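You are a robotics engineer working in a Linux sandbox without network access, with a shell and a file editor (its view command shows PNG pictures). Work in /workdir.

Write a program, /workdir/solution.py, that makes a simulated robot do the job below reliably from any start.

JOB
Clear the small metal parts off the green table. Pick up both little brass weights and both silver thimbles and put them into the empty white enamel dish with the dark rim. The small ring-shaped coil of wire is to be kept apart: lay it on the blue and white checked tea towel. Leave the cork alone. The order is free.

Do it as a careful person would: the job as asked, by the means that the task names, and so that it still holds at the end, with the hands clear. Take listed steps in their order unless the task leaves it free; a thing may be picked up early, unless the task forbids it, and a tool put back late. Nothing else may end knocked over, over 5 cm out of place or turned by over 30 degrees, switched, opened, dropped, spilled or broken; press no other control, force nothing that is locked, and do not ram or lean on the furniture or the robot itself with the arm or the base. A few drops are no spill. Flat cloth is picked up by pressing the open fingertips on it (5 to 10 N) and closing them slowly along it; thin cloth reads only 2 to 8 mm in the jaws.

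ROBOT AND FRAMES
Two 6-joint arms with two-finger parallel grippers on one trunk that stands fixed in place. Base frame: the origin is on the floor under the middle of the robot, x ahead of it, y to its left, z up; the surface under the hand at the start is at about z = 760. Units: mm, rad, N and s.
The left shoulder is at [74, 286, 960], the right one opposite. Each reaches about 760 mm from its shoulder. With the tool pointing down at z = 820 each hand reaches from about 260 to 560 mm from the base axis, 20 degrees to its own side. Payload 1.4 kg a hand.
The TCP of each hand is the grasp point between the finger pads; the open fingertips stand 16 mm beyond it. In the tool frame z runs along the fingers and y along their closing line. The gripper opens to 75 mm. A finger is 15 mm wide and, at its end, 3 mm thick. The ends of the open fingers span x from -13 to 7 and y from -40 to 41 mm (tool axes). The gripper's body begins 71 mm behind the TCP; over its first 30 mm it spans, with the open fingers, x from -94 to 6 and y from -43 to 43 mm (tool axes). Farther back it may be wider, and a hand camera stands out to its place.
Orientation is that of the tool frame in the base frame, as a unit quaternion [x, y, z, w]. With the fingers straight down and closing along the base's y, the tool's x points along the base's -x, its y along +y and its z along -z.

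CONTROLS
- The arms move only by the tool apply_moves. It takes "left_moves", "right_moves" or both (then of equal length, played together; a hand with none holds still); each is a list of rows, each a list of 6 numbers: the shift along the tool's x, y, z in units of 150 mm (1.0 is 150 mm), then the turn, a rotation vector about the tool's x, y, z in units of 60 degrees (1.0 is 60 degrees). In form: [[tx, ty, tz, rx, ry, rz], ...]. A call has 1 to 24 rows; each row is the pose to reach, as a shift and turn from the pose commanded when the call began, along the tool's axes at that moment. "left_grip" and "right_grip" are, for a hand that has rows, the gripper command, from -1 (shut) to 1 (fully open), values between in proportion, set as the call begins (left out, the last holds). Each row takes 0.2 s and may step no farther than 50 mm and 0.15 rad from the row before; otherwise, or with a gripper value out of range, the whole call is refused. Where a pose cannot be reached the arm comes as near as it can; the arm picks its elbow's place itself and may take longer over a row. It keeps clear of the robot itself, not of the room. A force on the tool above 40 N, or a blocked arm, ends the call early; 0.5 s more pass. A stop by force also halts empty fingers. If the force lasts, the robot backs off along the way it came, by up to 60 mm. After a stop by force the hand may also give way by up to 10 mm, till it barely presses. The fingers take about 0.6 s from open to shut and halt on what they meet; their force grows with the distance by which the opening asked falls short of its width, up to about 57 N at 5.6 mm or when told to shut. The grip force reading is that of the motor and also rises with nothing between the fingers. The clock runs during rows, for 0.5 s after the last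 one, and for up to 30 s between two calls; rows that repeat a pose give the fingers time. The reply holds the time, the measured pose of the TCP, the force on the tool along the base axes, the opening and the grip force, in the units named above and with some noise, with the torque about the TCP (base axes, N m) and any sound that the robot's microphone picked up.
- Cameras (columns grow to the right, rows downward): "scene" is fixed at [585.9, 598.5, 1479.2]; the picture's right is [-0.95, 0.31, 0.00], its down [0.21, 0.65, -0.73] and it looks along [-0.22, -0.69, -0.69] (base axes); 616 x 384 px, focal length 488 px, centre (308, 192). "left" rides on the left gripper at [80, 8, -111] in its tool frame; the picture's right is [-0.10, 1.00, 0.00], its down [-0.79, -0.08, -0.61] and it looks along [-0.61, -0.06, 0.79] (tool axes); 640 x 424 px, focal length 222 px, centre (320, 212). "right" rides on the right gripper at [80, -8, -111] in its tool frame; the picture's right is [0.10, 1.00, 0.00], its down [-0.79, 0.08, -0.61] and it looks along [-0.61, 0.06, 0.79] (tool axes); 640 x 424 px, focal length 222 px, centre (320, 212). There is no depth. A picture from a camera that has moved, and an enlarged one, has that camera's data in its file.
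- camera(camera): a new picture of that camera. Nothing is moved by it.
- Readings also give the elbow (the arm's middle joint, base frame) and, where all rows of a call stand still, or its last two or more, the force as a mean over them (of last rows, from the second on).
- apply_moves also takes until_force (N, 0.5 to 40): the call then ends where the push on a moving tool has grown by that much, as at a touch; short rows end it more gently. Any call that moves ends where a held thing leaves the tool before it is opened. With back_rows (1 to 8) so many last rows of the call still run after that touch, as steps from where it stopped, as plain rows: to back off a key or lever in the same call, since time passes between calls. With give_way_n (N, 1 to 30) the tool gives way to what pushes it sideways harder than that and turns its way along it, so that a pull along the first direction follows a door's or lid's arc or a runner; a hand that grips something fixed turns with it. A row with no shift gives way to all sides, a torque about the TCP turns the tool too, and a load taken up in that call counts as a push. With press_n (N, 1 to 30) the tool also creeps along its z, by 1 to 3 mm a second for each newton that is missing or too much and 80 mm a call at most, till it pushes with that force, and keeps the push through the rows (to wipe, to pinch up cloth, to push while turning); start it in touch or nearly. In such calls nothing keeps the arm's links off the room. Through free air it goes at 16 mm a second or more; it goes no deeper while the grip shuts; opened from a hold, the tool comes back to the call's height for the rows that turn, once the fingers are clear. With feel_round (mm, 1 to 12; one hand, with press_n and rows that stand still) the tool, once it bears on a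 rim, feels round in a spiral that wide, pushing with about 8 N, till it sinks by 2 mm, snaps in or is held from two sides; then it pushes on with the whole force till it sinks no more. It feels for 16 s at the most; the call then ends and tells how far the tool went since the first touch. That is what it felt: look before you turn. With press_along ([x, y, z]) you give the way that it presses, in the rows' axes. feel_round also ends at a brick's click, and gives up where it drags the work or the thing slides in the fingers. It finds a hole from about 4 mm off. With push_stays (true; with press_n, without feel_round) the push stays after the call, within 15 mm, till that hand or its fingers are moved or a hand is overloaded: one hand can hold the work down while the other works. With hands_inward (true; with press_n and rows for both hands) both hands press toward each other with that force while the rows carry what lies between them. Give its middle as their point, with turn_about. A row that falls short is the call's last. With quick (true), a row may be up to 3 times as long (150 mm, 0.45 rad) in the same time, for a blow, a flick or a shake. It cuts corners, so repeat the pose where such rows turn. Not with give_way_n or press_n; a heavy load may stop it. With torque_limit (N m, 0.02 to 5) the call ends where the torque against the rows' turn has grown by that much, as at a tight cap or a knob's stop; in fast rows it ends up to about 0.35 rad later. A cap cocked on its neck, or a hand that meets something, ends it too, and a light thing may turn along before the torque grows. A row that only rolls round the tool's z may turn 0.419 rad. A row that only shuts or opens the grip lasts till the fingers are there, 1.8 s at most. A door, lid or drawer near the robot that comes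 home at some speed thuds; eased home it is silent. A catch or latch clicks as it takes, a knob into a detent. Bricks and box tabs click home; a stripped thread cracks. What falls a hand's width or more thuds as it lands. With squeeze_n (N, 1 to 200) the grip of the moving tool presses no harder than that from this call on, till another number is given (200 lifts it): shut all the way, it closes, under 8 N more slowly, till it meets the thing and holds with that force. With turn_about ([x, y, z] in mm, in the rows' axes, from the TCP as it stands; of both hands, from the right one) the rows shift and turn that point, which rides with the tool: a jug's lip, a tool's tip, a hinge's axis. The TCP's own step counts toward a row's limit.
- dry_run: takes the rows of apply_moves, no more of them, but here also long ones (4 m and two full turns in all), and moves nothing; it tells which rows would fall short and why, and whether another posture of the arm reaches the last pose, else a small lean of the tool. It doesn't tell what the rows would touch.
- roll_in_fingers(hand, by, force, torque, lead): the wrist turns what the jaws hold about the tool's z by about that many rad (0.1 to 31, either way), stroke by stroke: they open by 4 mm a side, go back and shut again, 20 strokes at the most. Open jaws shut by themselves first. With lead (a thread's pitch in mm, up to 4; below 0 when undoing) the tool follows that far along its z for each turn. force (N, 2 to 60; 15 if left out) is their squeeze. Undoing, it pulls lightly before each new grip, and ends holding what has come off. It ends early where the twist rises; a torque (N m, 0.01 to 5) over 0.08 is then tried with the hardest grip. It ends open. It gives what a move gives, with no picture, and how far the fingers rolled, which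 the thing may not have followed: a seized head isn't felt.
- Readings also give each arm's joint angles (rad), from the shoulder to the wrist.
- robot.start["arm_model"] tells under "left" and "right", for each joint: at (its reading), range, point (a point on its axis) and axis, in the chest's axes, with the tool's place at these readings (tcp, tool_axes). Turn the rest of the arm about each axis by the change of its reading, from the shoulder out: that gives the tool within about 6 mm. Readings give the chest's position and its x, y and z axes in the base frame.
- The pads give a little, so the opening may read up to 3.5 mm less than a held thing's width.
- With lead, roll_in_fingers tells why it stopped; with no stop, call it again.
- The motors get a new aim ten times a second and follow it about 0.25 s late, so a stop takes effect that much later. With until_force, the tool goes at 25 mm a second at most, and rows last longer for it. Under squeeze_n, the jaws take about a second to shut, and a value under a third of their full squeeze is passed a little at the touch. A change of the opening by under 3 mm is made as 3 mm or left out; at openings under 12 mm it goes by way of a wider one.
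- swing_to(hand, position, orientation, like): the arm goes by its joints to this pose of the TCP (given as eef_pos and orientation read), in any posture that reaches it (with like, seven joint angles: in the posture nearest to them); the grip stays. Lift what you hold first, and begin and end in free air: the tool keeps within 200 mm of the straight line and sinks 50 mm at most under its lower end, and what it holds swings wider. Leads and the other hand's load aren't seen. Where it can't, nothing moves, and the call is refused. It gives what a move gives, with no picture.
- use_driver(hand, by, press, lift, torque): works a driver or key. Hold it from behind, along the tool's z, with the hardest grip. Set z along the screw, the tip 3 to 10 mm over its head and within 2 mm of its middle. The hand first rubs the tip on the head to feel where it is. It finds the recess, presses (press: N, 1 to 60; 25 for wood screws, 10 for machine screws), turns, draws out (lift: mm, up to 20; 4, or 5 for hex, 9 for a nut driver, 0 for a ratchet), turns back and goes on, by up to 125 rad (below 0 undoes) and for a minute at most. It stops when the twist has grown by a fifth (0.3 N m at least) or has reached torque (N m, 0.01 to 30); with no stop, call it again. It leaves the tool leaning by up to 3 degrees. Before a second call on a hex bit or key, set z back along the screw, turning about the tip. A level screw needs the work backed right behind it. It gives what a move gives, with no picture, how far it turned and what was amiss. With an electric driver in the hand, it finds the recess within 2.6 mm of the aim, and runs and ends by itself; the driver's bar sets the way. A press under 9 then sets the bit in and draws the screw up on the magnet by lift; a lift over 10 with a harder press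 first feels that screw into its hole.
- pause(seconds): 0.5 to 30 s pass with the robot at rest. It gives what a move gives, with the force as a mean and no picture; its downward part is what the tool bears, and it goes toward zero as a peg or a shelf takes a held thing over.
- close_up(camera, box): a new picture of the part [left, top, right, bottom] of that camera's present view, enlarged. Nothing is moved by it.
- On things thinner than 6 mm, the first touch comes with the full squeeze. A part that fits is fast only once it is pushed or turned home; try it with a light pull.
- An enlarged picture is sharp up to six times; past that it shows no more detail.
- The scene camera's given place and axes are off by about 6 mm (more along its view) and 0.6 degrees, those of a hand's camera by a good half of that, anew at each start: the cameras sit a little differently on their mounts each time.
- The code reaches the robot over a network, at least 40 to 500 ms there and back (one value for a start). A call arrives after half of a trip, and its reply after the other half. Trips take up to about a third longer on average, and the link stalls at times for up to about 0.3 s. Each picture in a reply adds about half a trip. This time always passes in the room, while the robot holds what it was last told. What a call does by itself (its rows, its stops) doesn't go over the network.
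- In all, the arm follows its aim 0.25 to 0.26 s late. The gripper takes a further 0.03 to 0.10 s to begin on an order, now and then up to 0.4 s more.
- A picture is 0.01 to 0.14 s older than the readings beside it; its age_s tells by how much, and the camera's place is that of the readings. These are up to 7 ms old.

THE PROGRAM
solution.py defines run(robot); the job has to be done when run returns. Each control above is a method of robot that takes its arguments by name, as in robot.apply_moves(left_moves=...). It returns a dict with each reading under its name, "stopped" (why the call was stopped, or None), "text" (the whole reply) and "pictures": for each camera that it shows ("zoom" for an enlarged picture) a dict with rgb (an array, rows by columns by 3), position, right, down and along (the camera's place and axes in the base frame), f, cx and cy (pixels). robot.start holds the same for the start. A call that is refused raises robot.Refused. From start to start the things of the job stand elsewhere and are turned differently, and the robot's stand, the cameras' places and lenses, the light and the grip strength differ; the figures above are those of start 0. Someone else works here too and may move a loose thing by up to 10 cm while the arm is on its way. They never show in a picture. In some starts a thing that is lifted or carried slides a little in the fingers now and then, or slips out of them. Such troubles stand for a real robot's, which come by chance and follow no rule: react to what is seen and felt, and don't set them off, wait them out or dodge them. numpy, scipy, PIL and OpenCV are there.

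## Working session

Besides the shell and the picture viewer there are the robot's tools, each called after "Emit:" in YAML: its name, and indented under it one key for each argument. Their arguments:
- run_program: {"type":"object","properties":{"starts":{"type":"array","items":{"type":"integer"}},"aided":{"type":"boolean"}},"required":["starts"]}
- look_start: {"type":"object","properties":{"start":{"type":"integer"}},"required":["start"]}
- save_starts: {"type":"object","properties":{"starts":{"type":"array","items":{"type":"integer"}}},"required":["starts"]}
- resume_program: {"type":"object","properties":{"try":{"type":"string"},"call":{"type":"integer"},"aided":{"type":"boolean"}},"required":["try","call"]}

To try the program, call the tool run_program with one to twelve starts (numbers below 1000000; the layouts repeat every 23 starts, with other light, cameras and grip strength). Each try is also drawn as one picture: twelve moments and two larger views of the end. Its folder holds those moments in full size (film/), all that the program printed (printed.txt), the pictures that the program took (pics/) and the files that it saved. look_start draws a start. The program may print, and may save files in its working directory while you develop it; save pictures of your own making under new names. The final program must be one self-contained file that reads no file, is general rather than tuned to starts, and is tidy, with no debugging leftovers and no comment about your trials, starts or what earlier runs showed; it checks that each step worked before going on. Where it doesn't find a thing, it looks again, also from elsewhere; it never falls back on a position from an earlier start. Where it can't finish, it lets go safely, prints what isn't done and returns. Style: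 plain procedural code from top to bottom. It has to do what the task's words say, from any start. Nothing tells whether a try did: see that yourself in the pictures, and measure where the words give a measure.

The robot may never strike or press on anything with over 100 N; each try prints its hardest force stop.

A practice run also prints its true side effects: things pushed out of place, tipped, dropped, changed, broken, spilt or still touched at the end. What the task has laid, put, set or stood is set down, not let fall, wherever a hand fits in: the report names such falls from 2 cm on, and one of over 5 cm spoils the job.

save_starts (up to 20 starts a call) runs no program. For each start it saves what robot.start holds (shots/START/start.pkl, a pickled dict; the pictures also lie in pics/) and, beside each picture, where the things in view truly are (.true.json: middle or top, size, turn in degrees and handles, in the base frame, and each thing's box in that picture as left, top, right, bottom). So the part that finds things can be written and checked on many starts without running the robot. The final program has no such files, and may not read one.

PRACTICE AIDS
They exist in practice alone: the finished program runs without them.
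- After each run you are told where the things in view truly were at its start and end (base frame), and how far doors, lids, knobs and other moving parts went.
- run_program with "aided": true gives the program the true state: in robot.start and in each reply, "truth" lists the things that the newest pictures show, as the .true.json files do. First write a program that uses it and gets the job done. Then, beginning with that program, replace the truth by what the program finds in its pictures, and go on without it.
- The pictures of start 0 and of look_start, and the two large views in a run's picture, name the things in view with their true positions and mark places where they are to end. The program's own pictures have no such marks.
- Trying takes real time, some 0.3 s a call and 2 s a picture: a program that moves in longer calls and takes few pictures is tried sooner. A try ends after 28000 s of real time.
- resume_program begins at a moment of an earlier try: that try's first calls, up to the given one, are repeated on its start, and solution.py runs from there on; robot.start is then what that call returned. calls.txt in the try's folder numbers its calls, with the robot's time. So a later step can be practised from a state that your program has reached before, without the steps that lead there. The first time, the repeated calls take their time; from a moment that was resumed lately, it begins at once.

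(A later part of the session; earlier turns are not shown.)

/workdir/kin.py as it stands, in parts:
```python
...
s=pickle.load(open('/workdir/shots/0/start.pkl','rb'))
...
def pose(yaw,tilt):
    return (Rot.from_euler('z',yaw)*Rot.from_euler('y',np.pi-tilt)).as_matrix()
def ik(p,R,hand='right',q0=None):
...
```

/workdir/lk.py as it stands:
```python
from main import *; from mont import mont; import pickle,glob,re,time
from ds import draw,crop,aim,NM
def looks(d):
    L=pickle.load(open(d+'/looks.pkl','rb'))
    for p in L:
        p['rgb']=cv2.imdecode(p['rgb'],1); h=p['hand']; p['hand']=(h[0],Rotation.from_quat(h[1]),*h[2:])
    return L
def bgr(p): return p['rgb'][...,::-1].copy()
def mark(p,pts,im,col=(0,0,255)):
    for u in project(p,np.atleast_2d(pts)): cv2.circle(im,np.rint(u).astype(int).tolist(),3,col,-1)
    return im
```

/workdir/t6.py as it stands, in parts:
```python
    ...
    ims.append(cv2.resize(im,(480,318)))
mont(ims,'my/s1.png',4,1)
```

Emit:
run_program:
  starts: [3,5,12,20,22,39]

```text
start 3: the program ran to its end; ended at 427 s after 420 calls; force stops 0; side effects: none; picture: runs/011_start3/film.png
truly, at the start (base frame, mm): coil of wire middle [369.0, -116.0, 765.0], turned -119.0 degrees; tea towel middle [499.0, 159.0, 761.0], its own corners [[375.0, 395.0, 761.0], [326.0, -25.0, 761.0], [617.0, -68.0, 767.0], [668.0, 349.0, 761.0]], 100% lying open; thimble middle [420.0, -268.0, 770.0], turned 156.0 degrees; nut dish middle [634.0, -194.0, 781.0], turned 67.0 degrees; thimble middle [494.0, -275.0, 770.0], turned 42.0 degrees; fifty gram weight middle [261.0, -217.0, 773.0], turned -102.0 degrees; twenty gram weight middle [391.0, -357.0, 770.0], turned 4.0 degrees; coffee cup middle [575.0, -508.0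, 790.0], turned -120.0 degrees; saucer middle [580.0, -500.0, 769.0], turned -103.0 degrees
truly, at the end (base frame, mm): coil of wire middle [426.0, 63.0, 765.0], turned -107.0 degrees; tea towel middle [498.0, 160.0, 761.0], its own corners [[375.0, 395.0, 761.0], [322.0, -20.0, 761.0], [612.0, -69.0, 761.0], [668.0, 349.0, 761.0]], 100% lying open; thimble middle [629.0, -212.0, 774.0], turned 160.0 degrees; nut dish middle [635.0, -192.0, 781.0], turned 66.0 degrees; thimble middle [660.0, -215.0, 774.0], turned 43.0 degrees; fifty gram weight middle [614.0, -197.0, 777.0], turned -137.0 degrees; twenty gram weight middle [671.0, -187.0, 775.0], turned 29.0 degrees; cork middle [780.0, -150.0, 777.0], turned -90.0 degrees; coffee pot middle [728.0, -400.0, 810.0], turned -10.0 degrees; coffee pot middle [858.0, -270.0, 816.0], turned 10.0 degrees; coffee cup middle [575.0, -508.0, 790.0], turned -120.0 degrees; saucer middle [580.0, -500.0, 769.0], turned -103.0 degrees

start 5: the program ran to its end; ended at 333 s after 277 calls; force stops 0; side effects: none; picture: runs/011_start5/film.png
truly, at the start (base frame, mm): coil of wire middle [389.0, -136.0, 765.0], turned -115.0 degrees; tea towel middle [449.0, 159.0, 761.0], its own corners [[325.0, 395.0, 761.0], [276.0, -25.0, 761.0], [567.0, -68.0, 767.0], [618.0, 349.0, 761.0]], 100% lying open; thimble middle [290.0, -330.0, 770.0], turned 132.0 degrees; nut dish middle [581.0, -184.0, 781.0], turned 17.0 degrees; thimble middle [378.0, -251.0, 770.0], turned 153.0 degrees; fifty gram weight middle [229.0, -35.0, 773.0], turned -90.0 degrees; twenty gram weight middle [359.0, -311.0, 770.0], turned 65.0 degrees; coffee cup middle [525.0, -509.0, 790.0], turned -120.0 degrees; saucer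 middle [530.0, -500.0, 769.0], turned -103.0 degrees; coffee pot middle [678.0, -400.0, 810.0], turned -10.0 degrees; coffee cup middle [525.0, -649.0, 790.0], turned -120.0 degrees; saucer middle [530.0, -640.0, 769.0], turned -98.0 degrees
truly, at the end (base frame, mm): coil of wire middle [366.0, 54.0, 765.0], turned -94.0 degrees; tea towel middle [448.0, 160.0, 761.0], its own corners [[325.0, 395.0, 761.0], [272.0, -20.0, 761.0], [562.0, -68.0, 761.0], [618.0, 349.0, 761.0]], 100% lying open; thimble middle [569.0, -201.0, 774.0], turned 151.0 degrees; nut dish middle [581.0, -183.0, 781.0], turned 17.0 degrees; thimble middle [589.0, -158.0, 774.0], turned 157.0 degrees; fifty gram weight middle [601.0, -196.0, 777.0], turned -158.0 degrees; twenty gram weight middle [561.0, -166.0, 774.0], turned 80.0 degrees; cork middle [730.0, -150.0, 777.0], turned -90.0 degrees; coffee pot middle [678.0, -400.0, 810.0], turned -10.0 degrees; coffee pot middle [808.0, -270.0, 816.0], turned 10.0 degrees; coffee cup middle [525.0, -509.0, 790.0], turned -120.0 degrees; saucer middle [530.0, -500.0, 769.0], turned -103.0 degrees; wire fridge shelf middle [694.0, 215.0, 782.0], turned -88.0 degrees

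start 12: the program ran to its end; ended at 446 s after 471 calls; force stops 1, the hardest at 40 N; side effects: none; picture: runs/011_start12/film.png
truly, at the start (base frame, mm): coil of wire middle [376.0, -52.0, 765.0], turned 68.0 degrees; tea towel middle [449.0, 259.0, 761.0], its own corners [[325.0, 495.0, 761.0], [276.0, 75.0, 761.0], [567.0, 32.0, 767.0], [618.0, 449.0, 761.0]], 100% lying open; thimble middle [277.0, -38.0, 770.0], turned 83.0 degrees; nut dish middle [570.0, -50.0, 781.0], turned -90.0 degrees; thimble middle [385.0, -249.0, 770.0], turned 112.0 degrees; fifty gram weight middle [235.0, -137.0, 773.0], turned -7.0 degrees; twenty gram weight middle [307.0, -142.0, 770.0], turned 169.0 degrees; coffee cup middle [525.0, -409.0, 790.0], turned -120.0 degrees; saucer middle [530.0, -400.0, 769.0], turned -103.0 degrees; coffee pot middle [678.0, -300.0, 810.0], turned -10.0 degrees
truly, at the end (base frame, mm): coil of wire middle [371.0, 158.0, 765.0], turned 88.0 degrees; tea towel middle [449.0, 259.0, 761.0], its own corners [[325.0, 495.0, 761.0], [276.0, 75.0, 761.0], [567.0, 30.0, 761.0], [618.0, 449.0, 761.0]], 100% lying open; thimble middle [545.0, -35.0, 774.0], turned 57.0 degrees; nut dish middle [572.0, -57.0, 781.0], turned -91.0 degrees; thimble middle [581.0, -54.0, 774.0], turned 128.0 degrees; fifty gram weight middle [552.0, -64.0, 777.0], turned -39.0 degrees; twenty gram weight middle [593.0, -84.0, 774.0], turned 140.0 degrees; cork middle [730.0, -50.0, 777.0], turned -90.0 degrees; coffee pot middle [678.0, -300.0, 810.0], turned -10.0 degrees; coffee pot middle [808.0, -170.0, 816.0], turned 10.0 degrees; coffee cup middle [525.0, -409.0, 790.0], turned -120.0 degrees; saucer middle [530.0, -400.0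, 769.0], turned -103.0 degrees; wire fridge shelf middle [694.0, 315.0, 782.0], turned -88.0 degrees; wire fridge shelf middle [680.0, 321.0, 772.0], turned -89.0 degrees

start 20: the program ran to its end; ended at 420 s after 364 calls; force stops 0; side effects: none; picture: runs/011_start20/film.png
truly, at the start (base frame, mm): coil of wire middle [419.0, -59.0, 765.0], turned -180.0 degrees; tea towel middle [549.0, 209.0, 761.0], its own corners [[425.0, 445.0, 761.0], [376.0, 25.0, 761.0], [667.0, -18.0, 767.0], [718.0, 399.0, 761.0]], 100% lying open; thimble middle [350.0, -155.0, 770.0], turned 63.0 degrees; nut dish middle [690.0, -127.0, 781.0], turned 3.0 degrees; thimble middle [546.0, -192.0, 770.0], turned 114.0 degrees; fifty gram weight middle [433.0, -112.0, 773.0], turned 13.0 degrees; twenty gram weight middle [370.0, -56.0, 770.0], turned -21.0 degrees
truly, at the end (base frame, mm): coil of wire middle [463.0, 99.0, 765.0], turned -172.0 degrees; tea towel middle [548.0, 210.0, 761.0], its own corners [[425.0, 445.0, 761.0], [371.0, 32.0, 761.0], [662.0, -19.0, 761.0], [718.0, 399.0, 761.0]], 100% lying open; thimble middle [683.0, -114.0, 774.0], turned 32.0 degrees; nut dish middle [689.0, -127.0, 781.0], turned 3.0 degrees; thimble middle [698.0, -124.0, 774.0], turned 129.0 degrees; fifty gram weight middle [711.0, -102.0, 777.0], turned 5.0 degrees; twenty gram weight middle [687.0, -147.0, 774.0], turned 22.0 degrees; coffee pot middle [778.0, -350.0, 810.0], turned -10.0 degrees; cork middle [830.0, -100.0, 777.0], turned -90.0 degrees; coffee pot middle [908.0, -220.0, 816.0], turned 10.0 degrees; coffee cup middle [625.0, -459.0, 790.0], turned -120.0 degrees; saucer middle [630.0, -450.0, 769.0], turned -103.0 degrees

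start 22: the program ran to its end; ended at 350 s after 339 calls; force stops 0; side effects: none; picture: runs/011_start22/film.png
truly, at the start (base frame, mm): coil of wire middle [501.0, -86.0, 765.0], turned 9.0 degrees; tea towel middle [499.0, 209.0, 761.0], its own corners [[375.0, 445.0, 761.0], [326.0, 25.0, 761.0], [617.0, -18.0, 767.0], [668.0, 399.0, 761.0]], 100% lying open; thimble middle [359.0, -183.0, 770.0], turned 172.0 degrees; nut dish middle [642.0, -112.0, 781.0], turned 76.0 degrees; thimble middle [439.0, -253.0, 770.0], turned -11.0 degrees; fifty gram weight middle [347.0, -70.0, 773.0], turned -138.0 degrees; twenty gram weight middle [405.0, -141.0, 770.0], turned -85.0 degrees
truly, at the end (base frame, mm): coil of wire middle [414.0, 100.0, 765.0], turned 31.0 degrees; tea towel middle [498.0, 210.0, 761.0], its own corners [[375.0, 445.0, 761.0], [322.0, 34.0, 761.0], [612.0, -19.0, 761.0], [668.0, 399.0, 761.0]], 100% lying open; thimble middle [630.0, -93.0, 774.0], turned 169.0 degrees; nut dish middle [640.0, -110.0, 781.0], turned 77.0 degrees; thimble middle [657.0, -81.0, 774.0], turned 1.0 degrees; fifty gram weight middle [642.0, -129.0, 777.0], turned -165.0 degrees; twenty gram weight middle [668.0, -123.0, 774.0], turned -89.0 degrees; cork middle [780.0, -100.0, 777.0], turned -90.0 degrees; coffee pot middle [728.0, -350.0, 810.0], turned -10.0 degrees; coffee pot middle [858.0, -220.0, 816.0], turned 10.0 degrees; coffee cup middle [575.0, -459.0, 790.0], turned -120.0 degrees; saucer middle [580.0, -450.0, 769.0], turned -103.0 degrees

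start 39: the program ran to its end; ended at 1039 s after 771 calls; force stops 6, the hardest at 40 N; side effects: dzezva red was pushed out of place; nut dish was pushed out of place; wire was dropped, not set down; coil of wire was let fall 6 cm into its place; picture: runs/011_start39/film.png
truly, at the start (base frame, mm): coil of wire middle [373.0, -83.0, 765.0], turned -129.0 degrees; tea towel middle [449.0, 209.0, 761.0], its own corners [[325.0, 445.0, 761.0], [276.0, 25.0, 761.0], [567.0, -18.0, 767.0], [618.0, 399.0, 761.0]], 100% lying open; thimble middle [262.0, -139.0, 770.0], turned 176.0 degrees; nut dish middle [580.0, -163.0, 781.0], turned 54.0 degrees; thimble middle [447.0, -138.0, 770.0], turned -42.0 degrees; fifty gram weight middle [252.0, -193.0, 773.0], turned -27.0 degrees; twenty gram weight middle [248.0, -99.0, 770.0], turned 168.0 degrees; coffee cup middle [525.0, -459.0, 790.0], turned -120.0 degrees; saucer middle [530.0, -450.0, 769.0], turned -103.0 degrees; coffee pot middle [678.0, -350.0, 810.0], turned -10.0 degrees; coffee cup middle [525.0, -599.0, 790.0], turned -120.0 degrees
truly, at the end (base frame, mm): coil of wire middle [397.0, 49.0, 766.0], turned -111.0 degrees; tea towel middle [449.0, 209.0, 761.0], its own corners [[325.0, 445.0, 761.0], [275.0, 25.0, 761.0], [567.0, -20.0, 761.0], [618.0, 399.0, 761.0]], 100% lying open; thimble middle [636.0, -114.0, 774.0], turned 109.0 degrees; nut dish middle [605.0, -130.0, 781.0], turned 17.0 degrees; thimble middle [632.0, -152.0, 774.0], turned -127.0 degrees; fifty gram weight middle [626.0, -131.0, 777.0], turned -6.0 degrees; twenty gram weight middle [641.0, -139.0, 774.0], turned 124.0 degrees; coffee cup middle [525.0, -459.0, 790.0], turned -120.0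 degrees; saucer middle [530.0, -450.0, 769.0], turned -103.0 degrees; coffee cup middle [525.0, -599.0, 790.0], turned -120.0 degrees; saucer middle [530.0, -590.0, 769.0], turned -98.0 degrees; coffee pot middle [678.0, -350.0, 810.0], turned -10.0 degrees
truly, parts that move: coffee mill crank turns from 0 (shut) to 360 (open) degrees: 0 at the start, 0 to 0 on the way, 0 at the end
Not done: the coil not seen on the towel
```

```bash
cd /workdir && cut -c1-220 runs/011_start39/notes.txt | grep -v "plan_pick" | head -230
```

```text
#1 >> survey  
 #4 camera_shift -> (5,0,0)
 #5 find_towel -> [(417,124,760) 84.95]
  #10 STOP apply_moves None ['right hand out of reach, approached as far as the arm can: row 1 (row 1: joint 4 at its end (1 is at the shoulder); short by 5.0 mm and 0.035 rad)']
 #11 find_towel -> [(353,117,760) 66.92]
 #16 find_towel -> [(434,106,760) 64.32]
#18 survey -> [<small weight (243,-62) 1.04> <large weight (240,-153) 0.94> <thimble (254,-101) 0.87> <coil (367,-55) 0.79> <thimble (466,-116) 0.78> <thimble (436,-112) 0.77> <thimble (276,-84) 0.75> <large weight (274,
#18 left_to_do -> [<thimble (466,-116) 0.78> <thimble (436,-112) 0.77> <thimble (276,-84) 0.75> <small weight (243,-62) 1.04> <thimble (288,-123) 0.73> <thimble (254,-101) 0.87> <large weight (274,-177) 0.74> <large weig
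#18 left_to_do -> [<thimble (466,-116) 0.78> <thimble (436,-112) 0.77> <thimble (276,-84) 0.75> <small weight (243,-62) 1.04> <thimble (288,-123) 0.73> <thimble (254,-101) 0.87> <large weight (274,-177) 0.74> <large weig
#18 >> pick_up   <thimble (466,-116) 0.78>
 #22 update_dish -> None
 #23 find_again -> [<thimble (452,-120) 0.78> []]
 #27 find_again -> [<thimble (448,-123) 0.75> []]
  #32 touch_down (446,-124,777) -> 34.69 off [1.5 1.3] 7.8 5.9 1.0 1.0 -0.5
  #33 match_outline <thimble (447,-126) 0.69> hand (448,-123,812)
  #48 touch_down (446,-126,777) -> 4.09 off [-0.2  0.1] 0.8 5.4 10.5 7.3 10.4 6.0 4.8 4.3 4.1 2.9 0.3 0.5 -0.7
  #49 match_outline <thimble (440,-133) 0.50> hand (446,-126,781)
  #57 touch_down (438,-133,777) -> 20.19 off [2.2 0.6] 2.1 7.3 1.6 1.0 1.2 -0.7
  #58 match_outline <thimble (448,-129) 0.62> hand (441,-133,797)
  #72 touch_down (446,-129,777) -> 4.09 off [1.2 0.1] -2.2 7.9 10.4 8.3 5.8 5.0 3.6 3.7 2.1 0.4 0.1 -0.7
  #73 match_outline <thimble (440,-132) 0.53> hand (448,-129,781)
 #75 straddle -> False
 #80 update_dish -> None
 #81 find_again -> [<thimble (451,-119) 0.78> [<coil (383,-62) 0.81>]]
 #85 find_again -> [<thimble (447,-124) 0.73> []]
  #96 touch_down (446,-124,777) -> 3.59 off [0.  0.7] 10.0 8.5 9.2 5.8 4.0 3.9 3.5 2.6 0.4 0.2 -0.8
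  #97 match_outline <thimble (439,-133) 0.45> hand (446,-124,781)
  #107 touch_down (438,-134,777) -> 15.79 off [-0.5  0.3] 3.3 8.4 2.2 1.2 1.4 1.0 1.0 -0.8
  #108 match_outline <thimble (448,-129) 0.60> hand (437,-134,793)
  #122 touch_down (446,-130,777) -> 3.39 off [-0.4 -0.1] -3.7 9.9 8.6 7.5 5.4 3.4 4.3 3.8 1.4 0.3 0.2 -1.0
  #123 match_outline <thimble (441,-133) 0.54> hand (446,-130,780)
  #136 touch_down (439,-134,777) -> 3.19 off [0.4 0.7] 1.1 3.6 5.9 4.2 4.2 4.1 4.0 2.5 0.4 0.1 -0.6
  #137 match_outline <thimble (442,-133) 0.59> hand (440,-133,780)
 #137 straddle -> True
 #138 grip 16.3
#140 pick_up -> <thimble (447,-124) 0.73>
#140 >> put_in_dish   <thimble (447,-124) 0.73>
 #141 plan_dish_place -> [(609,-166,764) Y14T23]
 #145 update_dish -> (-6,-6,0)
 #158 touch_down (600,-172,781) -> 7.84 off [1.2 0. ] 23.6 1.8 0.6 2.8 11.2 -1.3 -0.2 2.1 7.4 0.2 0.3 0.3 -0.8
 #161 update_dish -> (2,4,0)
 #162 identify <thimble (618,-166) 0.41 ax[-0.6  0.8  0. ]>
#162 >> pick_up   <thimble (276,-84) 0.75>
 #166 find_again -> [<small weight (237,-75) 0.89> [<thimble (248,-118) 0.83> <coil (357,-69) 0.80>]]
 #169 find_again -> [<thimble (248,-118) 0.72> []]
 #174 find_again -> [<thimble (248,-114) 0.81> [<small weight (314,-117) 0.79>]]
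 #178 find_again -> [<thimble (255,-119) 0.73> []]
  #189 touch_down (254,-120,777) -> 4.19 off [ 0.3 -0.4] 9.7 9.9 7.6 6.2 4.6 3.8 3.9 1.3 0.4 0.4 -0.7
  #190 match_outline <thimble (249,-128) 0.49> hand (254,-120,781)
  #201 touch_down (248,-130,777) -> 4.29 off [0.6 0.3] 2.1 7.7 6.2 3.4 4.4 4.1 0.4 0.5 -0.5
  #202 match_outline <thimble (252,-127) 0.59> hand (249,-129,781)
 #202 straddle -> True
 #203 grip 16.3
#205 pick_up -> <thimble (255,-119) 0.73>
#205 >> put_in_dish   <thimble (255,-119) 0.73>
 #206 plan_dish_place -> [(594,-131,764) Y18T22]
 #210 update_dish -> (-3,-0,0)
 #219 touch_down (589,-132,781) -> 10.14 off [ 2.5 -0. ] 19.2 10.6 4.3 5.7 4.5 4.6 0.4 -0.5 -0.0
 #222 update_dish -> (6,2,0)
 #223 identify <thimble (611,-123) 0.30 ax[-0.6  0.8  0. ]>
#223 >> pick_up   <small weight (243,-62) 1.04>
 #227 find_again -> [<small weight (281,-139) 0.85> [<coil (321,-91) 0.77>]]
 #230 find_again -> [<large weight (246,-174) 0.84> [<small weight (329,-122) 0.64>]]
 #234 find_again -> [<large weight (248,-170) 0.99> [<small weight (334,-116) 0.78> <coil (379,-62) 0.71>]]
  #235 dry right hand would fall short: row 2 (row 2: the arm would meet the robot's body; short by 7.0 mm and 
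  #236 dry right hand would fall short: row 2 (row 2: the arm would meet the robot's body; short by 7.0 mm and 
 #239 find_again -> [<large weight (248,-175) 0.93> []]
  #250 touch_down (247,-176,777) -> 4.19 off [ 0.1 -0.1] 8.6 8.2 9.9 6.9 6.2 3.7 4.2 3.4 0.5 0.2 -0.6
  #251 match_outline <large weight (243,-184) 0.74> hand (247,-176,781)
  #262 touch_down (242,-185,777) -> 4.29 off [1.  0.8] 2.8 7.2 5.7 3.7 4.4 3.4 0.6 0.5 -0.7
  #263 match_outline <large weight (246,-182) 0.81> hand (243,-184,781)
 #263 straddle -> True
 #264 grip 18.9
#266 pick_up -> <large weight (248,-175) 0.93>
#266 >> put_in_dish   <large weight (248,-175) 0.93>
 #267 plan_dish_place -> [(580,-173,764) Y14T16]
 #271 update_dish -> (-3,-6,0)
 #277 touch_down (575,-180,781) -> 26.48 off [ 0.4 -0.3] 21.6 12.7 0.9 0.3 0.5 -2.3
 #278 plan_dish_place -> [(567,-143,764) Y17T15]
 #282 update_dish -> (-2,4,0)
 #293 touch_down (563,-139,781) -> 5.32 off [0.2 0.3] 21.1 -0.6 1.6 7.8 13.7 2.7 2.5 2.8 0.6 0.2 -1.0
 #296 update_dish -> (21,9,0)
 #297 identify <large weight (600,-124) 0.57 ax[ 0.3 -1.   0. ]>
#297 >> pick_up   <thimble (288,-123) 0.73>
 #301 find_again -> [<small weight (255,-162) 0.91> [<coil (292,-119) 0.73>]]
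 #304 find_again -> [None []]
 #308 find_again -> [None []]
#308 pick_up -> None
#308 >> pick_up   <large weight (274,-177) 0.74>
 #312 find_again -> [<small weight (345,-121) 0.85> []]
 #315 find_again -> [<small weight (327,-120) 0.91> []]
  #326 touch_down (325,-121,777) -> 4.09 off [0.1 0.1] 6.3 11.1 8.5 6.9 5.3 4.5 4.4 2.2 0.5 -0.0 -0.5
  #327 match_outline <small weight (319,-127) 0.72> hand (326,-121,781)
  #339 touch_down (318,-128,777) -> 4.19 off [1.3 0.9] 1.7 6.5 4.2 5.9 3.6 3.5 2.6 0.5 0.4 -0.9
  #340 match_outline <small weight (321,-128) 0.79> hand (319,-127,781)
 #340 straddle -> True
 #341 grip 13.8
#343 pick_up -> <small weight (327,-120) 0.91>
#343 >> put_in_dish   <small weight (327,-120) 0.91>
 #344 plan_dish_place -> [(635,-135,764) Y16T31]
 #348 update_dish -> (-21,-9,0)
 #349 plan_dish_place -> [(614,-145,764) Y16T26]
 #352 update_dish -> (0,-1,0)
 #363 touch_down (611,-147,781) -> 9.65 off [-0.6 -0.2] 8.6 7.6 5.4 5.5 1.9 1.4 4.0 5.9 0.5 0.3 -0.5
 #366 update_dish -> (5,5,0)
 #367 identify <small weight (634,-134) 0.86>
#367 >> pick_up   <large weight (240,-153) 0.94>
  #368 dry right hand would fall short: row 2 (row 2: the arm would meet the robot's body; short by 7.0 mm and 
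  #369 dry right hand would fall short: row 2 (row 2: the arm would meet the robot's body; short by 7.0 mm and 
 #373 find_again -> [None []]
#373 pick_up -> None
#373 >> pick_up   <coil (367,-55) 0.79>
 #377 find_again -> [<coil (374,-56) 0.84> []]
 #381 find_again -> [<coil (370,-62) 0.78> []]
  #391 touch_down (368,-63,777) -> 8.86 off [1.1 0.6] 11.3 9.7 7.9 6.1 4.5 2.9 1.4 0.4 0.4 -1.0
  #392 match_outline <coil (363,-75) 0.74> hand (369,-63,786)
  #405 touch_down (361,-76,777) -> 8.66 off [1.3 0.6] 5.3 6.1 3.2 0.7 2.8 4.9 3.7 2.0 0.3 0.4 -0.8
  #406 match_outline <coil (362,-75) 0.68> hand (362,-76,786)
 #406 straddle -> True
 #407 grip 51.8
#409 pick_up -> <coil (370,-62) 0.78>
#409 >> lay_on_towel   <coil (370,-62) 0.78>
  #410 STOP apply_moves stopped in row 8 (right hand): the held thing left the tool; the commanded pose is now the measured one ['stopped in row 8 (right hand): the held thing left the tool; the commanded pose is now the
 #410 move_to FAILED (415,121,837) Y50T20 (415,94,850)
#412 >> survey  
 #415 find_towel -> [(377,104,760) 57.12]
  #420 STOP apply_moves None ['right hand out of reach, approached as far as the arm can: row 1 (row 1: joint 4 at its end (1 is at the shoulder); short by 5.0 mm and 0.035 rad)']
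 #421 find_towel -> [(358,135,760) 65.11]
 #426 find_towel -> [None 0]
#428 survey -> [<thimble (332,114) 0.53 ax[ 1.  -0.3  0. ]> <thimble (296,133) 0.50 ax[ 1.  -0.3  0. ]> <small weight (760,-383) 0.48 ax[-0.3 -1.   0. ]> <thimble (523,212) 0.45>]
#428 >> count_in_dish  
 #430 update_dish -> (-2,3,0)
 #431 find_in_dish -> [<small weight (636,-130) 0.89> <large weight (584,-125) 0.88> <thimble (614,-109) 0.67> <thimble (624,-162) 0.65>]
#431 left_to_do -> []
#431 >> survey  
 #435 find_towel -> [None 0]
 #440 find_towel -> [None 0]
 #444 find_towel -> [None 0]
 #449 find_towel -> [(380,206,760) 84.94]
 #453 find_towel -> [(417,197,760) 85.00]
 #457 find_towel -> [None 0]
#459 survey -> [<large weight (576,-120) 0.91> <small weight (654,-122) 0.88> <large weight (541,-113) 0.79> <cork (760,-81) 0.66> <coil (395,93) 0.66> <cork (720,-81) 0.62 ax[ 1.  -0.3  0. ]> <large weight (792,-69) 0.5
#459 left_to_do -> [<small weight (654,-122) 0.88> <large weight (576,-120) 0.91> <large weight (541,-113) 0.79> <coil (395,93) 0.66>]
#459 >> pick_up   <small weight (654,-122) 0.88>
  #463 STOP apply_moves stopped in row 1 (right hand): the arm was blocked; the commanded pose is now the measured one ['stops so far: 1', 'stopped in row 1 (right hand): the arm was blocked; the commanded pose is now th
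 #463 move_to FAILED (649,-120,876) Y-28T46 (651,-121,882)
 #464 update_dish -> None
 #465 find_again -> [<large weight (669,-154) 0.61 ax[-0.3  1.   0. ]> [<small weight (769,-173) 0.63 ax[-0.6  0.8  0. ]> <large weight (743,-160) 0.62 ax[-1.  0.  0.]>]]
 #470 find_again -> [None []]
  #475 STOP apply_moves stopped in row 1 (right hand): the force on the tool passed its limit at 40 N (the readings are from after the stop); the commanded pose is now the measured one ['stops so far: 2, the hardest at 4
 #475 move_to FAILED (664,-151,876) Y-32T47 (639,-160,831)
 #476 update_dish -> (-12,29,0)
 #477 find_again -> [None [<cork (759,-93) 0.77 ax[1. 0. 0.]>]]
#477 pick_up -> None
#478 STOP apply_moves stopped in row 2 (right hand): the force on the tool passed its limit at 40 N (the readings are from after the stop); the commanded pose is now the measured one ['stops so far: 3, the hardest at 40 
#479 STOP apply_moves stopped in row 3 (right hand): the force on the tool passed its limit at 40 N (the readings are from after the stop); the commanded pose is now the measured one ['stops so far: 4, the hardest at 40 
#480 >> pick_up   <large weight (576,-120) 0.91>
 #485 update_dish -> (15,3,0)
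 #486 find_again -> [None [<small weight (698,-114) 0.59 ax[ 0.3 -1.   0. ]>]]
#486 pick_up -> None
#486 >> pick_up   <large weight (541,-113) 0.79>
 #491 update_dish -> (-27,-5,0)
 #492 find_again -> [None []]
#492 pick_up -> None
#492 >> pick_up   <coil (395,93) 0.66>
 #498 find_again -> [None []]
#498 pick_up -> None
#498 >> survey  
 #501 find_towel -> [(377,105,760) 57.12]
  #506 STOP apply_moves None ['right hand out of reach, approached as far as the arm can: row 1 (row 1: joint 4 at its end (1 is at the shoulder); short by 6.0 mm and 0.035 rad)', 'stops so far: 4, the hardest at 40 N']
 #507 find_towel -> [(355,134,760) 62.76]
 #512 find_towel -> [(568,77,760) 55.14]
#514 survey -> [<thimble (332,115) 0.53 ax[ 1.  -0.3  0. ]> <thimble (522,227) 0.52 ax[-0. -1.  0.]> <thimble (296,133) 0.49 ax[ 1.  -0.3  0. ]>]
#514 >> count_in_dish  
 #517 update_dish -> (-5,3,0)
 #518 find_in_dish -> [<large weight (583,-125) 0.89> <small weight (635,-130) 0.88> <thimble (623,-162) 0.66> <thimble (613,-108) 0.63>]
#518 left_to_do -> []
#518 >> survey  
 #521 find_towel -> [None 0]
 #525 find_towel -> [None 0]
 #529 find_towel -> [None 0]
 #533 find_towel -> [(380,200,760) 85.00]
 #537 find_towel -> [(416,196,760) 84.88]
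 #541 find_towel -> [None 0]
#543 survey -> [<small weight (654,-123) 0.85> <large weight (541,-114) 0.82> <cork (760,-81) 0.69> <coil (395,92) 0.65> <cork (718,-83) 0.60 ax[ 1.  -0.3  0. ]> <large weight (793,-69) 0.56 ax[ 0.3 -1.   0. ]> <thimble 
#543 left_to_do -> [<small weight (654,-123) 0.85> <large weight (541,-114) 0.82>]
#543 >> pick_up   <small weight (654,-123) 0.85>
 #549 update_dish -> None
 #550 find_again -> [None []]
#550 pick_up -> None
#550 >> pick_up   <large weight (541,-114) 0.82>
  #554 STOP apply_moves stopped in row 1 (right hand): the force on the tool passed its limit at 40 N (the readings are from after the stop); the commanded pose is now the measured one ['stops so far: 5, the hardest at 4
 #554 move_to FAILED (540,-114,877) Y21T12 (540,-112,817)
 #555 update_dish -> (-13,25,0)
 #556 find_again -> [None []]
#556 pick_up -> None
#557 STOP apply_moves stopped in row 3 (right hand): the force on the tool passed its limit at 40 N (the readings are from after the stop); the commanded pose is now the measured one ['stops so far: 6, the hardest at 40 
#558 STOP apply_moves stopped in row 2 (right hand): the force on the tool passed its limit at 40 N (the readings are from after the stop); the commanded pose is now the measured one ['stops so far: 7, the hardest at 40 
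#558 >> survey  
 #562 find_towel -> [(362,147,760) 75.69]
  #567 STOP apply_moves None ['right hand out of reach, approached as far as the arm can: row 1 (row 1: joint 4 at its end (1 is at the shoulder); short by 7.0 mm and 0.035 rad)', 'stops so far: 7, the hardest at 40 N']
 #568 find_towel -> [(354,133,760) 62.36]
 #573 find_towel -> [None 0]
#575 survey -> [<thimble (474,-486) 0.61 ax[-0.6 -0.8  0. ]> <thimble (332,115) 0.51 ax[ 1.  -0.3  0. ]> <thimble (524,227) 0.50 ax[-0. -1.  0.]> <thimble (456,-613) 0.48> <thimble (504,208) 0.47 ax[-0. -1.  0.]> <small 
#575 >> count_in_dish  
 #577 update_dish -> (-4,3,0)
 #578 find_in_dish -> [<small weight (636,-129) 0.89> <large weight (584,-124) 0.88> <thimble (624,-161) 0.68> <thimble (612,-108) 0.57>]
#578 left_to_do -> []
#578 >> survey  
 #582 find_towel -> [None 0]
 #587 find_towel -> [None 0]
 #592 find_towel -> [None 0]
 #597 find_towel -> [(380,202,760) 85.00]
 #601 find_towel -> [(417,197,760) 85.00]
 #605 find_towel -> [None 0]
#607 survey -> [<small weight (654,-122) 0.79> <large weight (544,-113) 0.75> <cork (759,-84) 0.70> <coil (395,94) 0.66> <cork (719,-80) 0.59 ax[ 1.  -0.3  0. ]> <large weight (792,-68) 0.57 ax[ 0.3 -1.   0. ]> <thimble 
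#607 left_to_do -> [<small weight (654,-122) 0.79> <large weight (544,-113) 0.75>]
#607 >> pick_up   <small weight (654,-122) 0.79>
 #612 update_dish -> None
 #613 find_again -> [None []]
#613 pick_up -> None
#613 >> pick_up   <large weight (544,-113) 0.75>
 #619 update_dish -> (-21,30,0)
 #620 find_again -> [None []]
#620 pick_up -> None
#620 >> survey  
 #623 find_towel -> [(377,104,760) 57.12]
 #627 find_towel -> [(341,115,760) 58.15]
 #632 find_towel -> [(568,76,760) 55.14]
#634 survey -> [<thimble (332,115) 0.52 ax[ 1.  -0.3  0. ]> <thimble (523,225) 0.50 ax[-0. -1.  0.]> <thimble (296,133) 0.49 ax[ 1.  -0.3  0. ]>]
```

View /workdir/runs/011_start39/film.png

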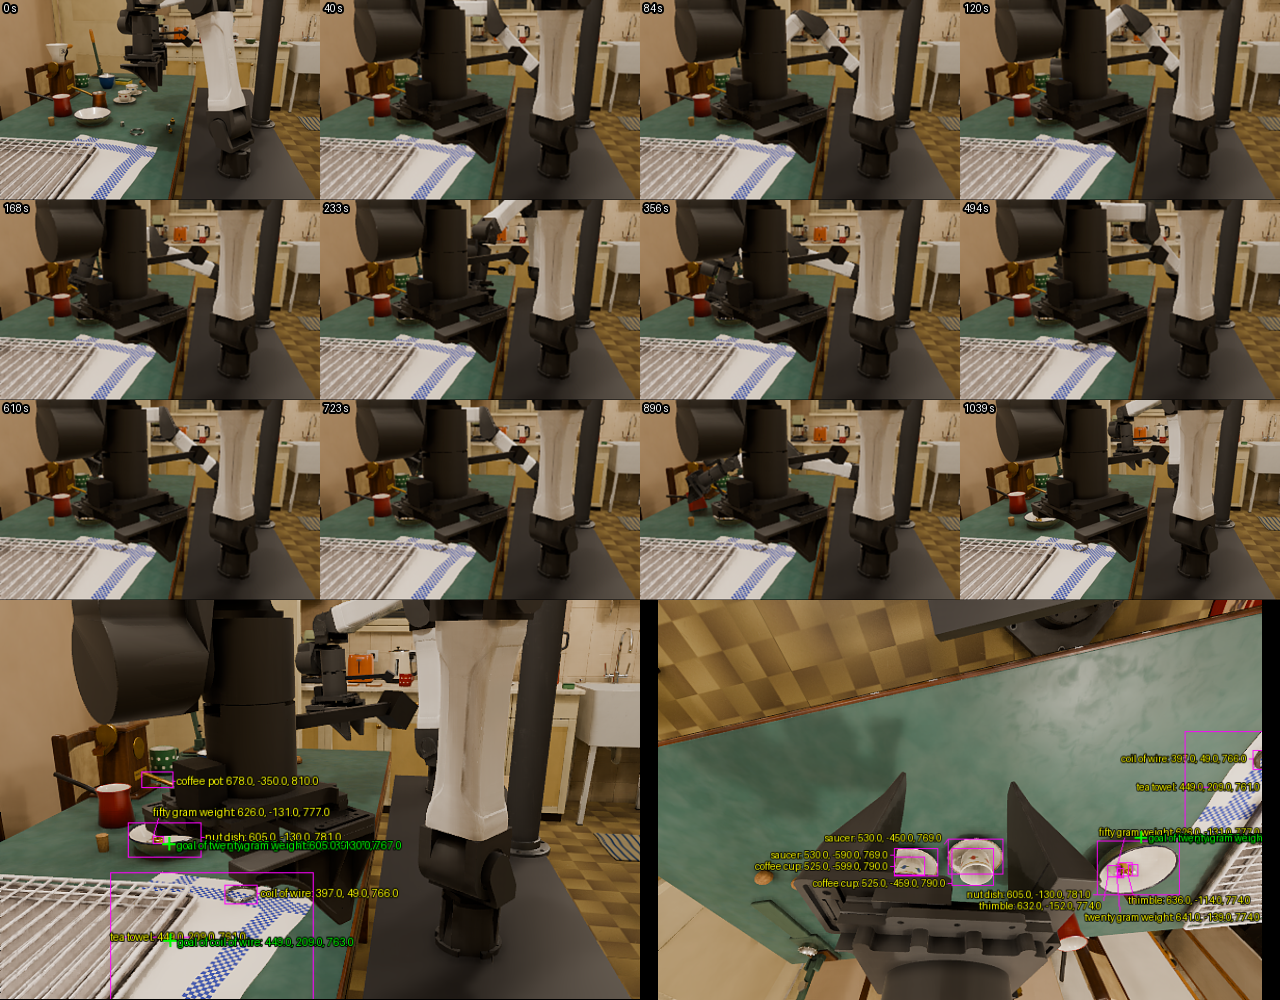

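```bash
cd /workdir && cat > v1.py <<'E'
from lk import *
import sys
d=sys.argv[1]; ns=[int(a) for a in sys.argv[2:]]
L=looks(d); ims=[]
for p in L:
    if p['n'] in ns:
        im=cv2.resize(bgr(p),(640,424)); cv2.putText(im,f"#{p['n']} {p['stack'][-1] if p['stack'] else ''} {np.round(p['hand'][0])}",(5,18),0,0.55,(0,255,255),2); ims.append(im)
while len(ims)%3: ims.append(np.zeros_like(ims[0]))
cv2.imwrite('my/s1.png',np.vstack([np.hstack(ims[i:i+3]) for i in range(0,len(ims),3)]))
E
python v1.py runs/011_start39 392 406 415 464 465 470 476 477 555; sed -n '458,482p;549,560p' runs/011_start39/calls.txt | tr '\n' ';'; ls runs/011_start39 runs/011_start39/film
```

```text
458 506.2 s close_up;459 507.4 s close_up;460 509.9 s dry_run;461 513.0 s apply_moves;462 516.2 s apply_moves;463 517.6 s apply_moves;464 517.7 s camera;465 518.0 s close_up;466 520.6 s dry_run;467 521.9 s apply_moves;468 522.8 s apply_moves;469 523.7 s apply_moves;470 523.9 s close_up;471 524.8 s dry_run;472 526.3 s apply_moves;473 527.3 s apply_moves;474 528.2 s apply_moves;475 530.1 s apply_moves;476 530.2 s camera;477 530.6 s close_up;478 534.5 s apply_moves;479 535.8 s apply_moves;480 536.6 s apply_moves;481 537.4 s dry_run;482 538.9 s apply_moves;549 656.5 s camera;550 656.8 s close_up;551 659.2 s dry_run;552 660.6 s apply_moves;553 662.9 s apply_moves;554 664.4 s apply_moves;555 664.5 s camera;556 664.8 s close_up;557 667.4 s apply_moves;558 668.7 s apply_moves;559 670.4 s apply_moves;560 672.9 s apply_moves;runs/011_start39:
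calls.txt
film
film.png
looks.pkl
notes.txt
pics
printed.txt
solution.py

runs/011_start39/film:
00_0s.png
01_40s.png
02_84s.png
03_120s.png
04_168s.png
05_233s.png
06_356s.png
07_494s.png
08_610s.png
09_723s.png
10_890s.png
11_1039s.png
```

View /workdir/my/s1.png

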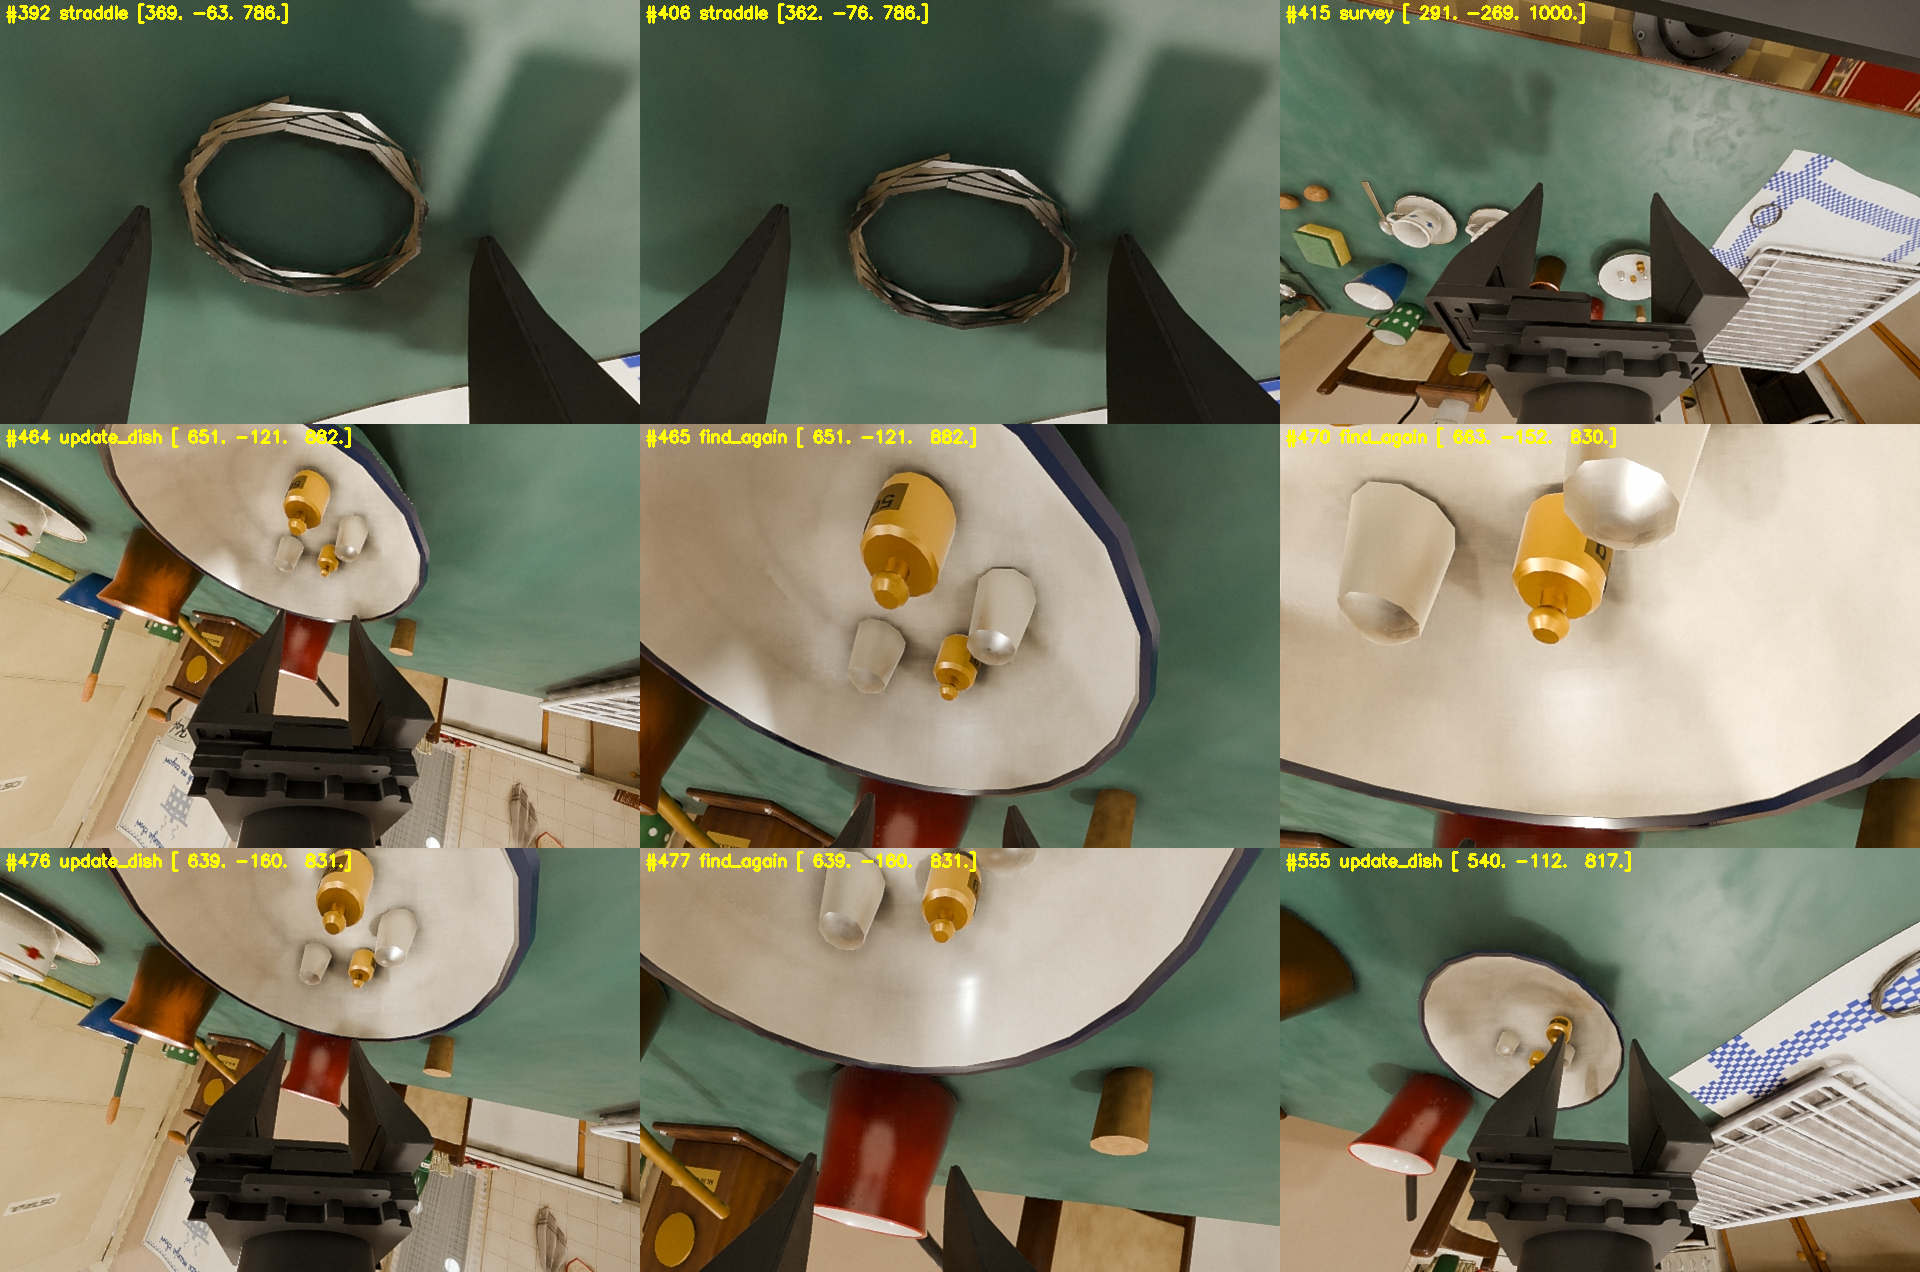

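```bash
cd /workdir && cat > t8.py <<'E'
from kin import *
m=s['arm_model']['right']
for k in m: print(k,np.round(m[k],2).tolist())
for p,y,t in [((540,-114,877),21,12),((664,-151,876),-32,47),((649,-120,876),-28,46),((300,-40,1000),15,0),((290,-270,1000),0,0),((500,-180,970),12,16)]:
    q,e=ik(np.array(p,float),pose(np.radians(y),np.radians(t))); print(p,y,t,q.round(2),round(e,1))
E
python t8.py; grep -h -B3 -A3 "STOP" runs/011_start12/notes.txt | cut -c1-250 | head -60; grep -c STOP runs/011_*/notes.txt
```

```text
at [0.22, 0.14, 0.0, 1.62, 1.37, 1.57, 0.22]
range [[-2.58, 3.02], [-1.54, 2.06], [0.0, 0.0], [0.03, 3.05], [-1.54, 1.54], [0.03, 3.11], [-2.06, 2.06]]
point [[60.0, -300.0, -40.9], [79.5, -295.7, 0.0], [79.5, -295.7, 0.0], [116.3, -287.6, 261.3], [362.3, -233.3, 273.0], [401.1, -224.7, 199.1], [362.5, -233.0, 163.7]]
axis [[0.0, 0.0, 1.0], [-0.22, 0.98, 0.0], [0.0, 0.0, 0.0], [-0.22, 0.98, 0.0], [-0.22, 0.98, 0.0], [-0.98, -0.22, -0.0], [0.0, 0.01, -1.0]]
#1 >> survey  
 #4 camera_shift -> (-2,1,2)
 #5 find_towel -> [(355,162,760) 69.18]
  #9 STOP apply_moves None ['right hand out of reach, approached as far as the arm can: row 1 (row 1: joint 4 at its end (1 is at the shoulder); short by 7.0 mm and 0.052 rad)']
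  #10 STOP apply_moves None ['right hand out of reach, approached as far as the arm can: row 1 (row 1: joint 4 at its end (1 is at the shoulder); short by 11.0 mm and 0.052 rad)']
 #11 find_towel -> [(355,183,760) 72.38]
 #16 find_towel -> [(415,118,760) 61.75]
#18 survey -> [<large weight (250,-106) 1.02> <small weight (321,-106) 0.93> <thimble (286,-7) 0.77> <thimble (401,-205) 0.77> <coil (387,-17) 0.77> <coil (385,-44) 0.76> <thimble (409,-238) 0.73> <thimble (286,-38) 0.71> <large weight (250,-138) 0.6
--
 #192 identify <thimble (583,-48) 0.21 ax[-0.6  0.8  0. ]>
#192 >> pick_up   <thimble (401,-205) 0.77>
 #193 plan_pick -> Y16T12
  #194 STOP apply_moves stopped in row 2 (right hand): the force on the tool passed its limit at 40 N (the readings are from after the stop); the commanded pose is now the measured one ['stops so far: 1, the hardest at 40 N', 'stopped in row 2 (right
 #196 find_again -> [None []]
#196 pick_up -> None
#196 >> pick_up   <thimble (286,-38) 0.71>
--
  #287 match_outline <large weight (231,-117) 0.71> hand (231,-117,780)
 #287 straddle -> True
 #288 grip 18.8
 #289 STOP apply_moves stopped in row 4 (right hand): the held thing left the tool; the commanded pose is now the measured one ['stops so far: 1, the hardest at 40 N', 'stopped in row 4 (right hand): the held thing left the tool; the commanded pose i
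  #293 dry right hand would fall short: row 2 (row 2: the arm would meet the robot's body; short by 6.0 mm and 
  #294 dry right hand would fall short: row 2 (row 2: the arm would meet the robot's body; short by 7.0 mm and 
 #295 plan_pick -> Y62T12
--
 #450 match_outline <coil (383,206) 0.68> hand (365,178,869)
#450 >> survey  
 #453 find_towel -> [None 0]
  #457 STOP apply_moves None ['right hand out of reach, approached as far as the arm can: row 1 (row 1: joint 4 at its end (1 is at the shoulder); short by 10.0 mm and 0.052 rad)', 'stops so far: 1, the hardest at 40 N']
  #458 STOP apply_moves None ['right hand out of reach, approached as far as the arm can: row 1 (row 1: joint 4 at its end (1 is at the shoulder); short by 11.0 mm and 0.07 rad)', 'stops so far: 1, the hardest at 40 N']
 #459 find_towel -> [(416,303,760) 58.36]
 #464 find_towel -> [None 0]
#466 survey -> [<coil (376,206) 0.64> <coil (591,-418) 0.61> <thimble (613,205) 0.54 ax[0. 1. 0.]> <thimble (288,117) 0.51 ax[1. 0. 0.]> <thimble (286,173) 0.51 ax[1. 0. 0.]> <thimble (473,172) 0.48 ax[-0. -1.  0.]> <small weight (180,388) 0.46 ax[1.
runs/011_start12/notes.txt:6
runs/011_start20/notes.txt:0
runs/011_start22/notes.txt:2
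runs/011_start3/notes.txt:0
runs/011_start39/notes.txt:12
runs/011_start5/notes.txt:0Traceback (most recent call last):
  File "/workdir/t8.py", line 3, in <module>
    for k in m: print(k,np.round(m[k],2).tolist())
                        ~~~~~~~~^^^^^^^^
    return _wrapfunc(a, 'round', decimals=decimals, out=out)
    return _wrapit(obj, method, *args, **kwds)
    result = getattr(arr, method)(*args, **kwds)
numpy._core._exceptions._UFuncOutputCastingError: Cannot cast ufunc 'multiply' output from dtype('float64') to dtype('bool') with casting rule 'same_kind'
```

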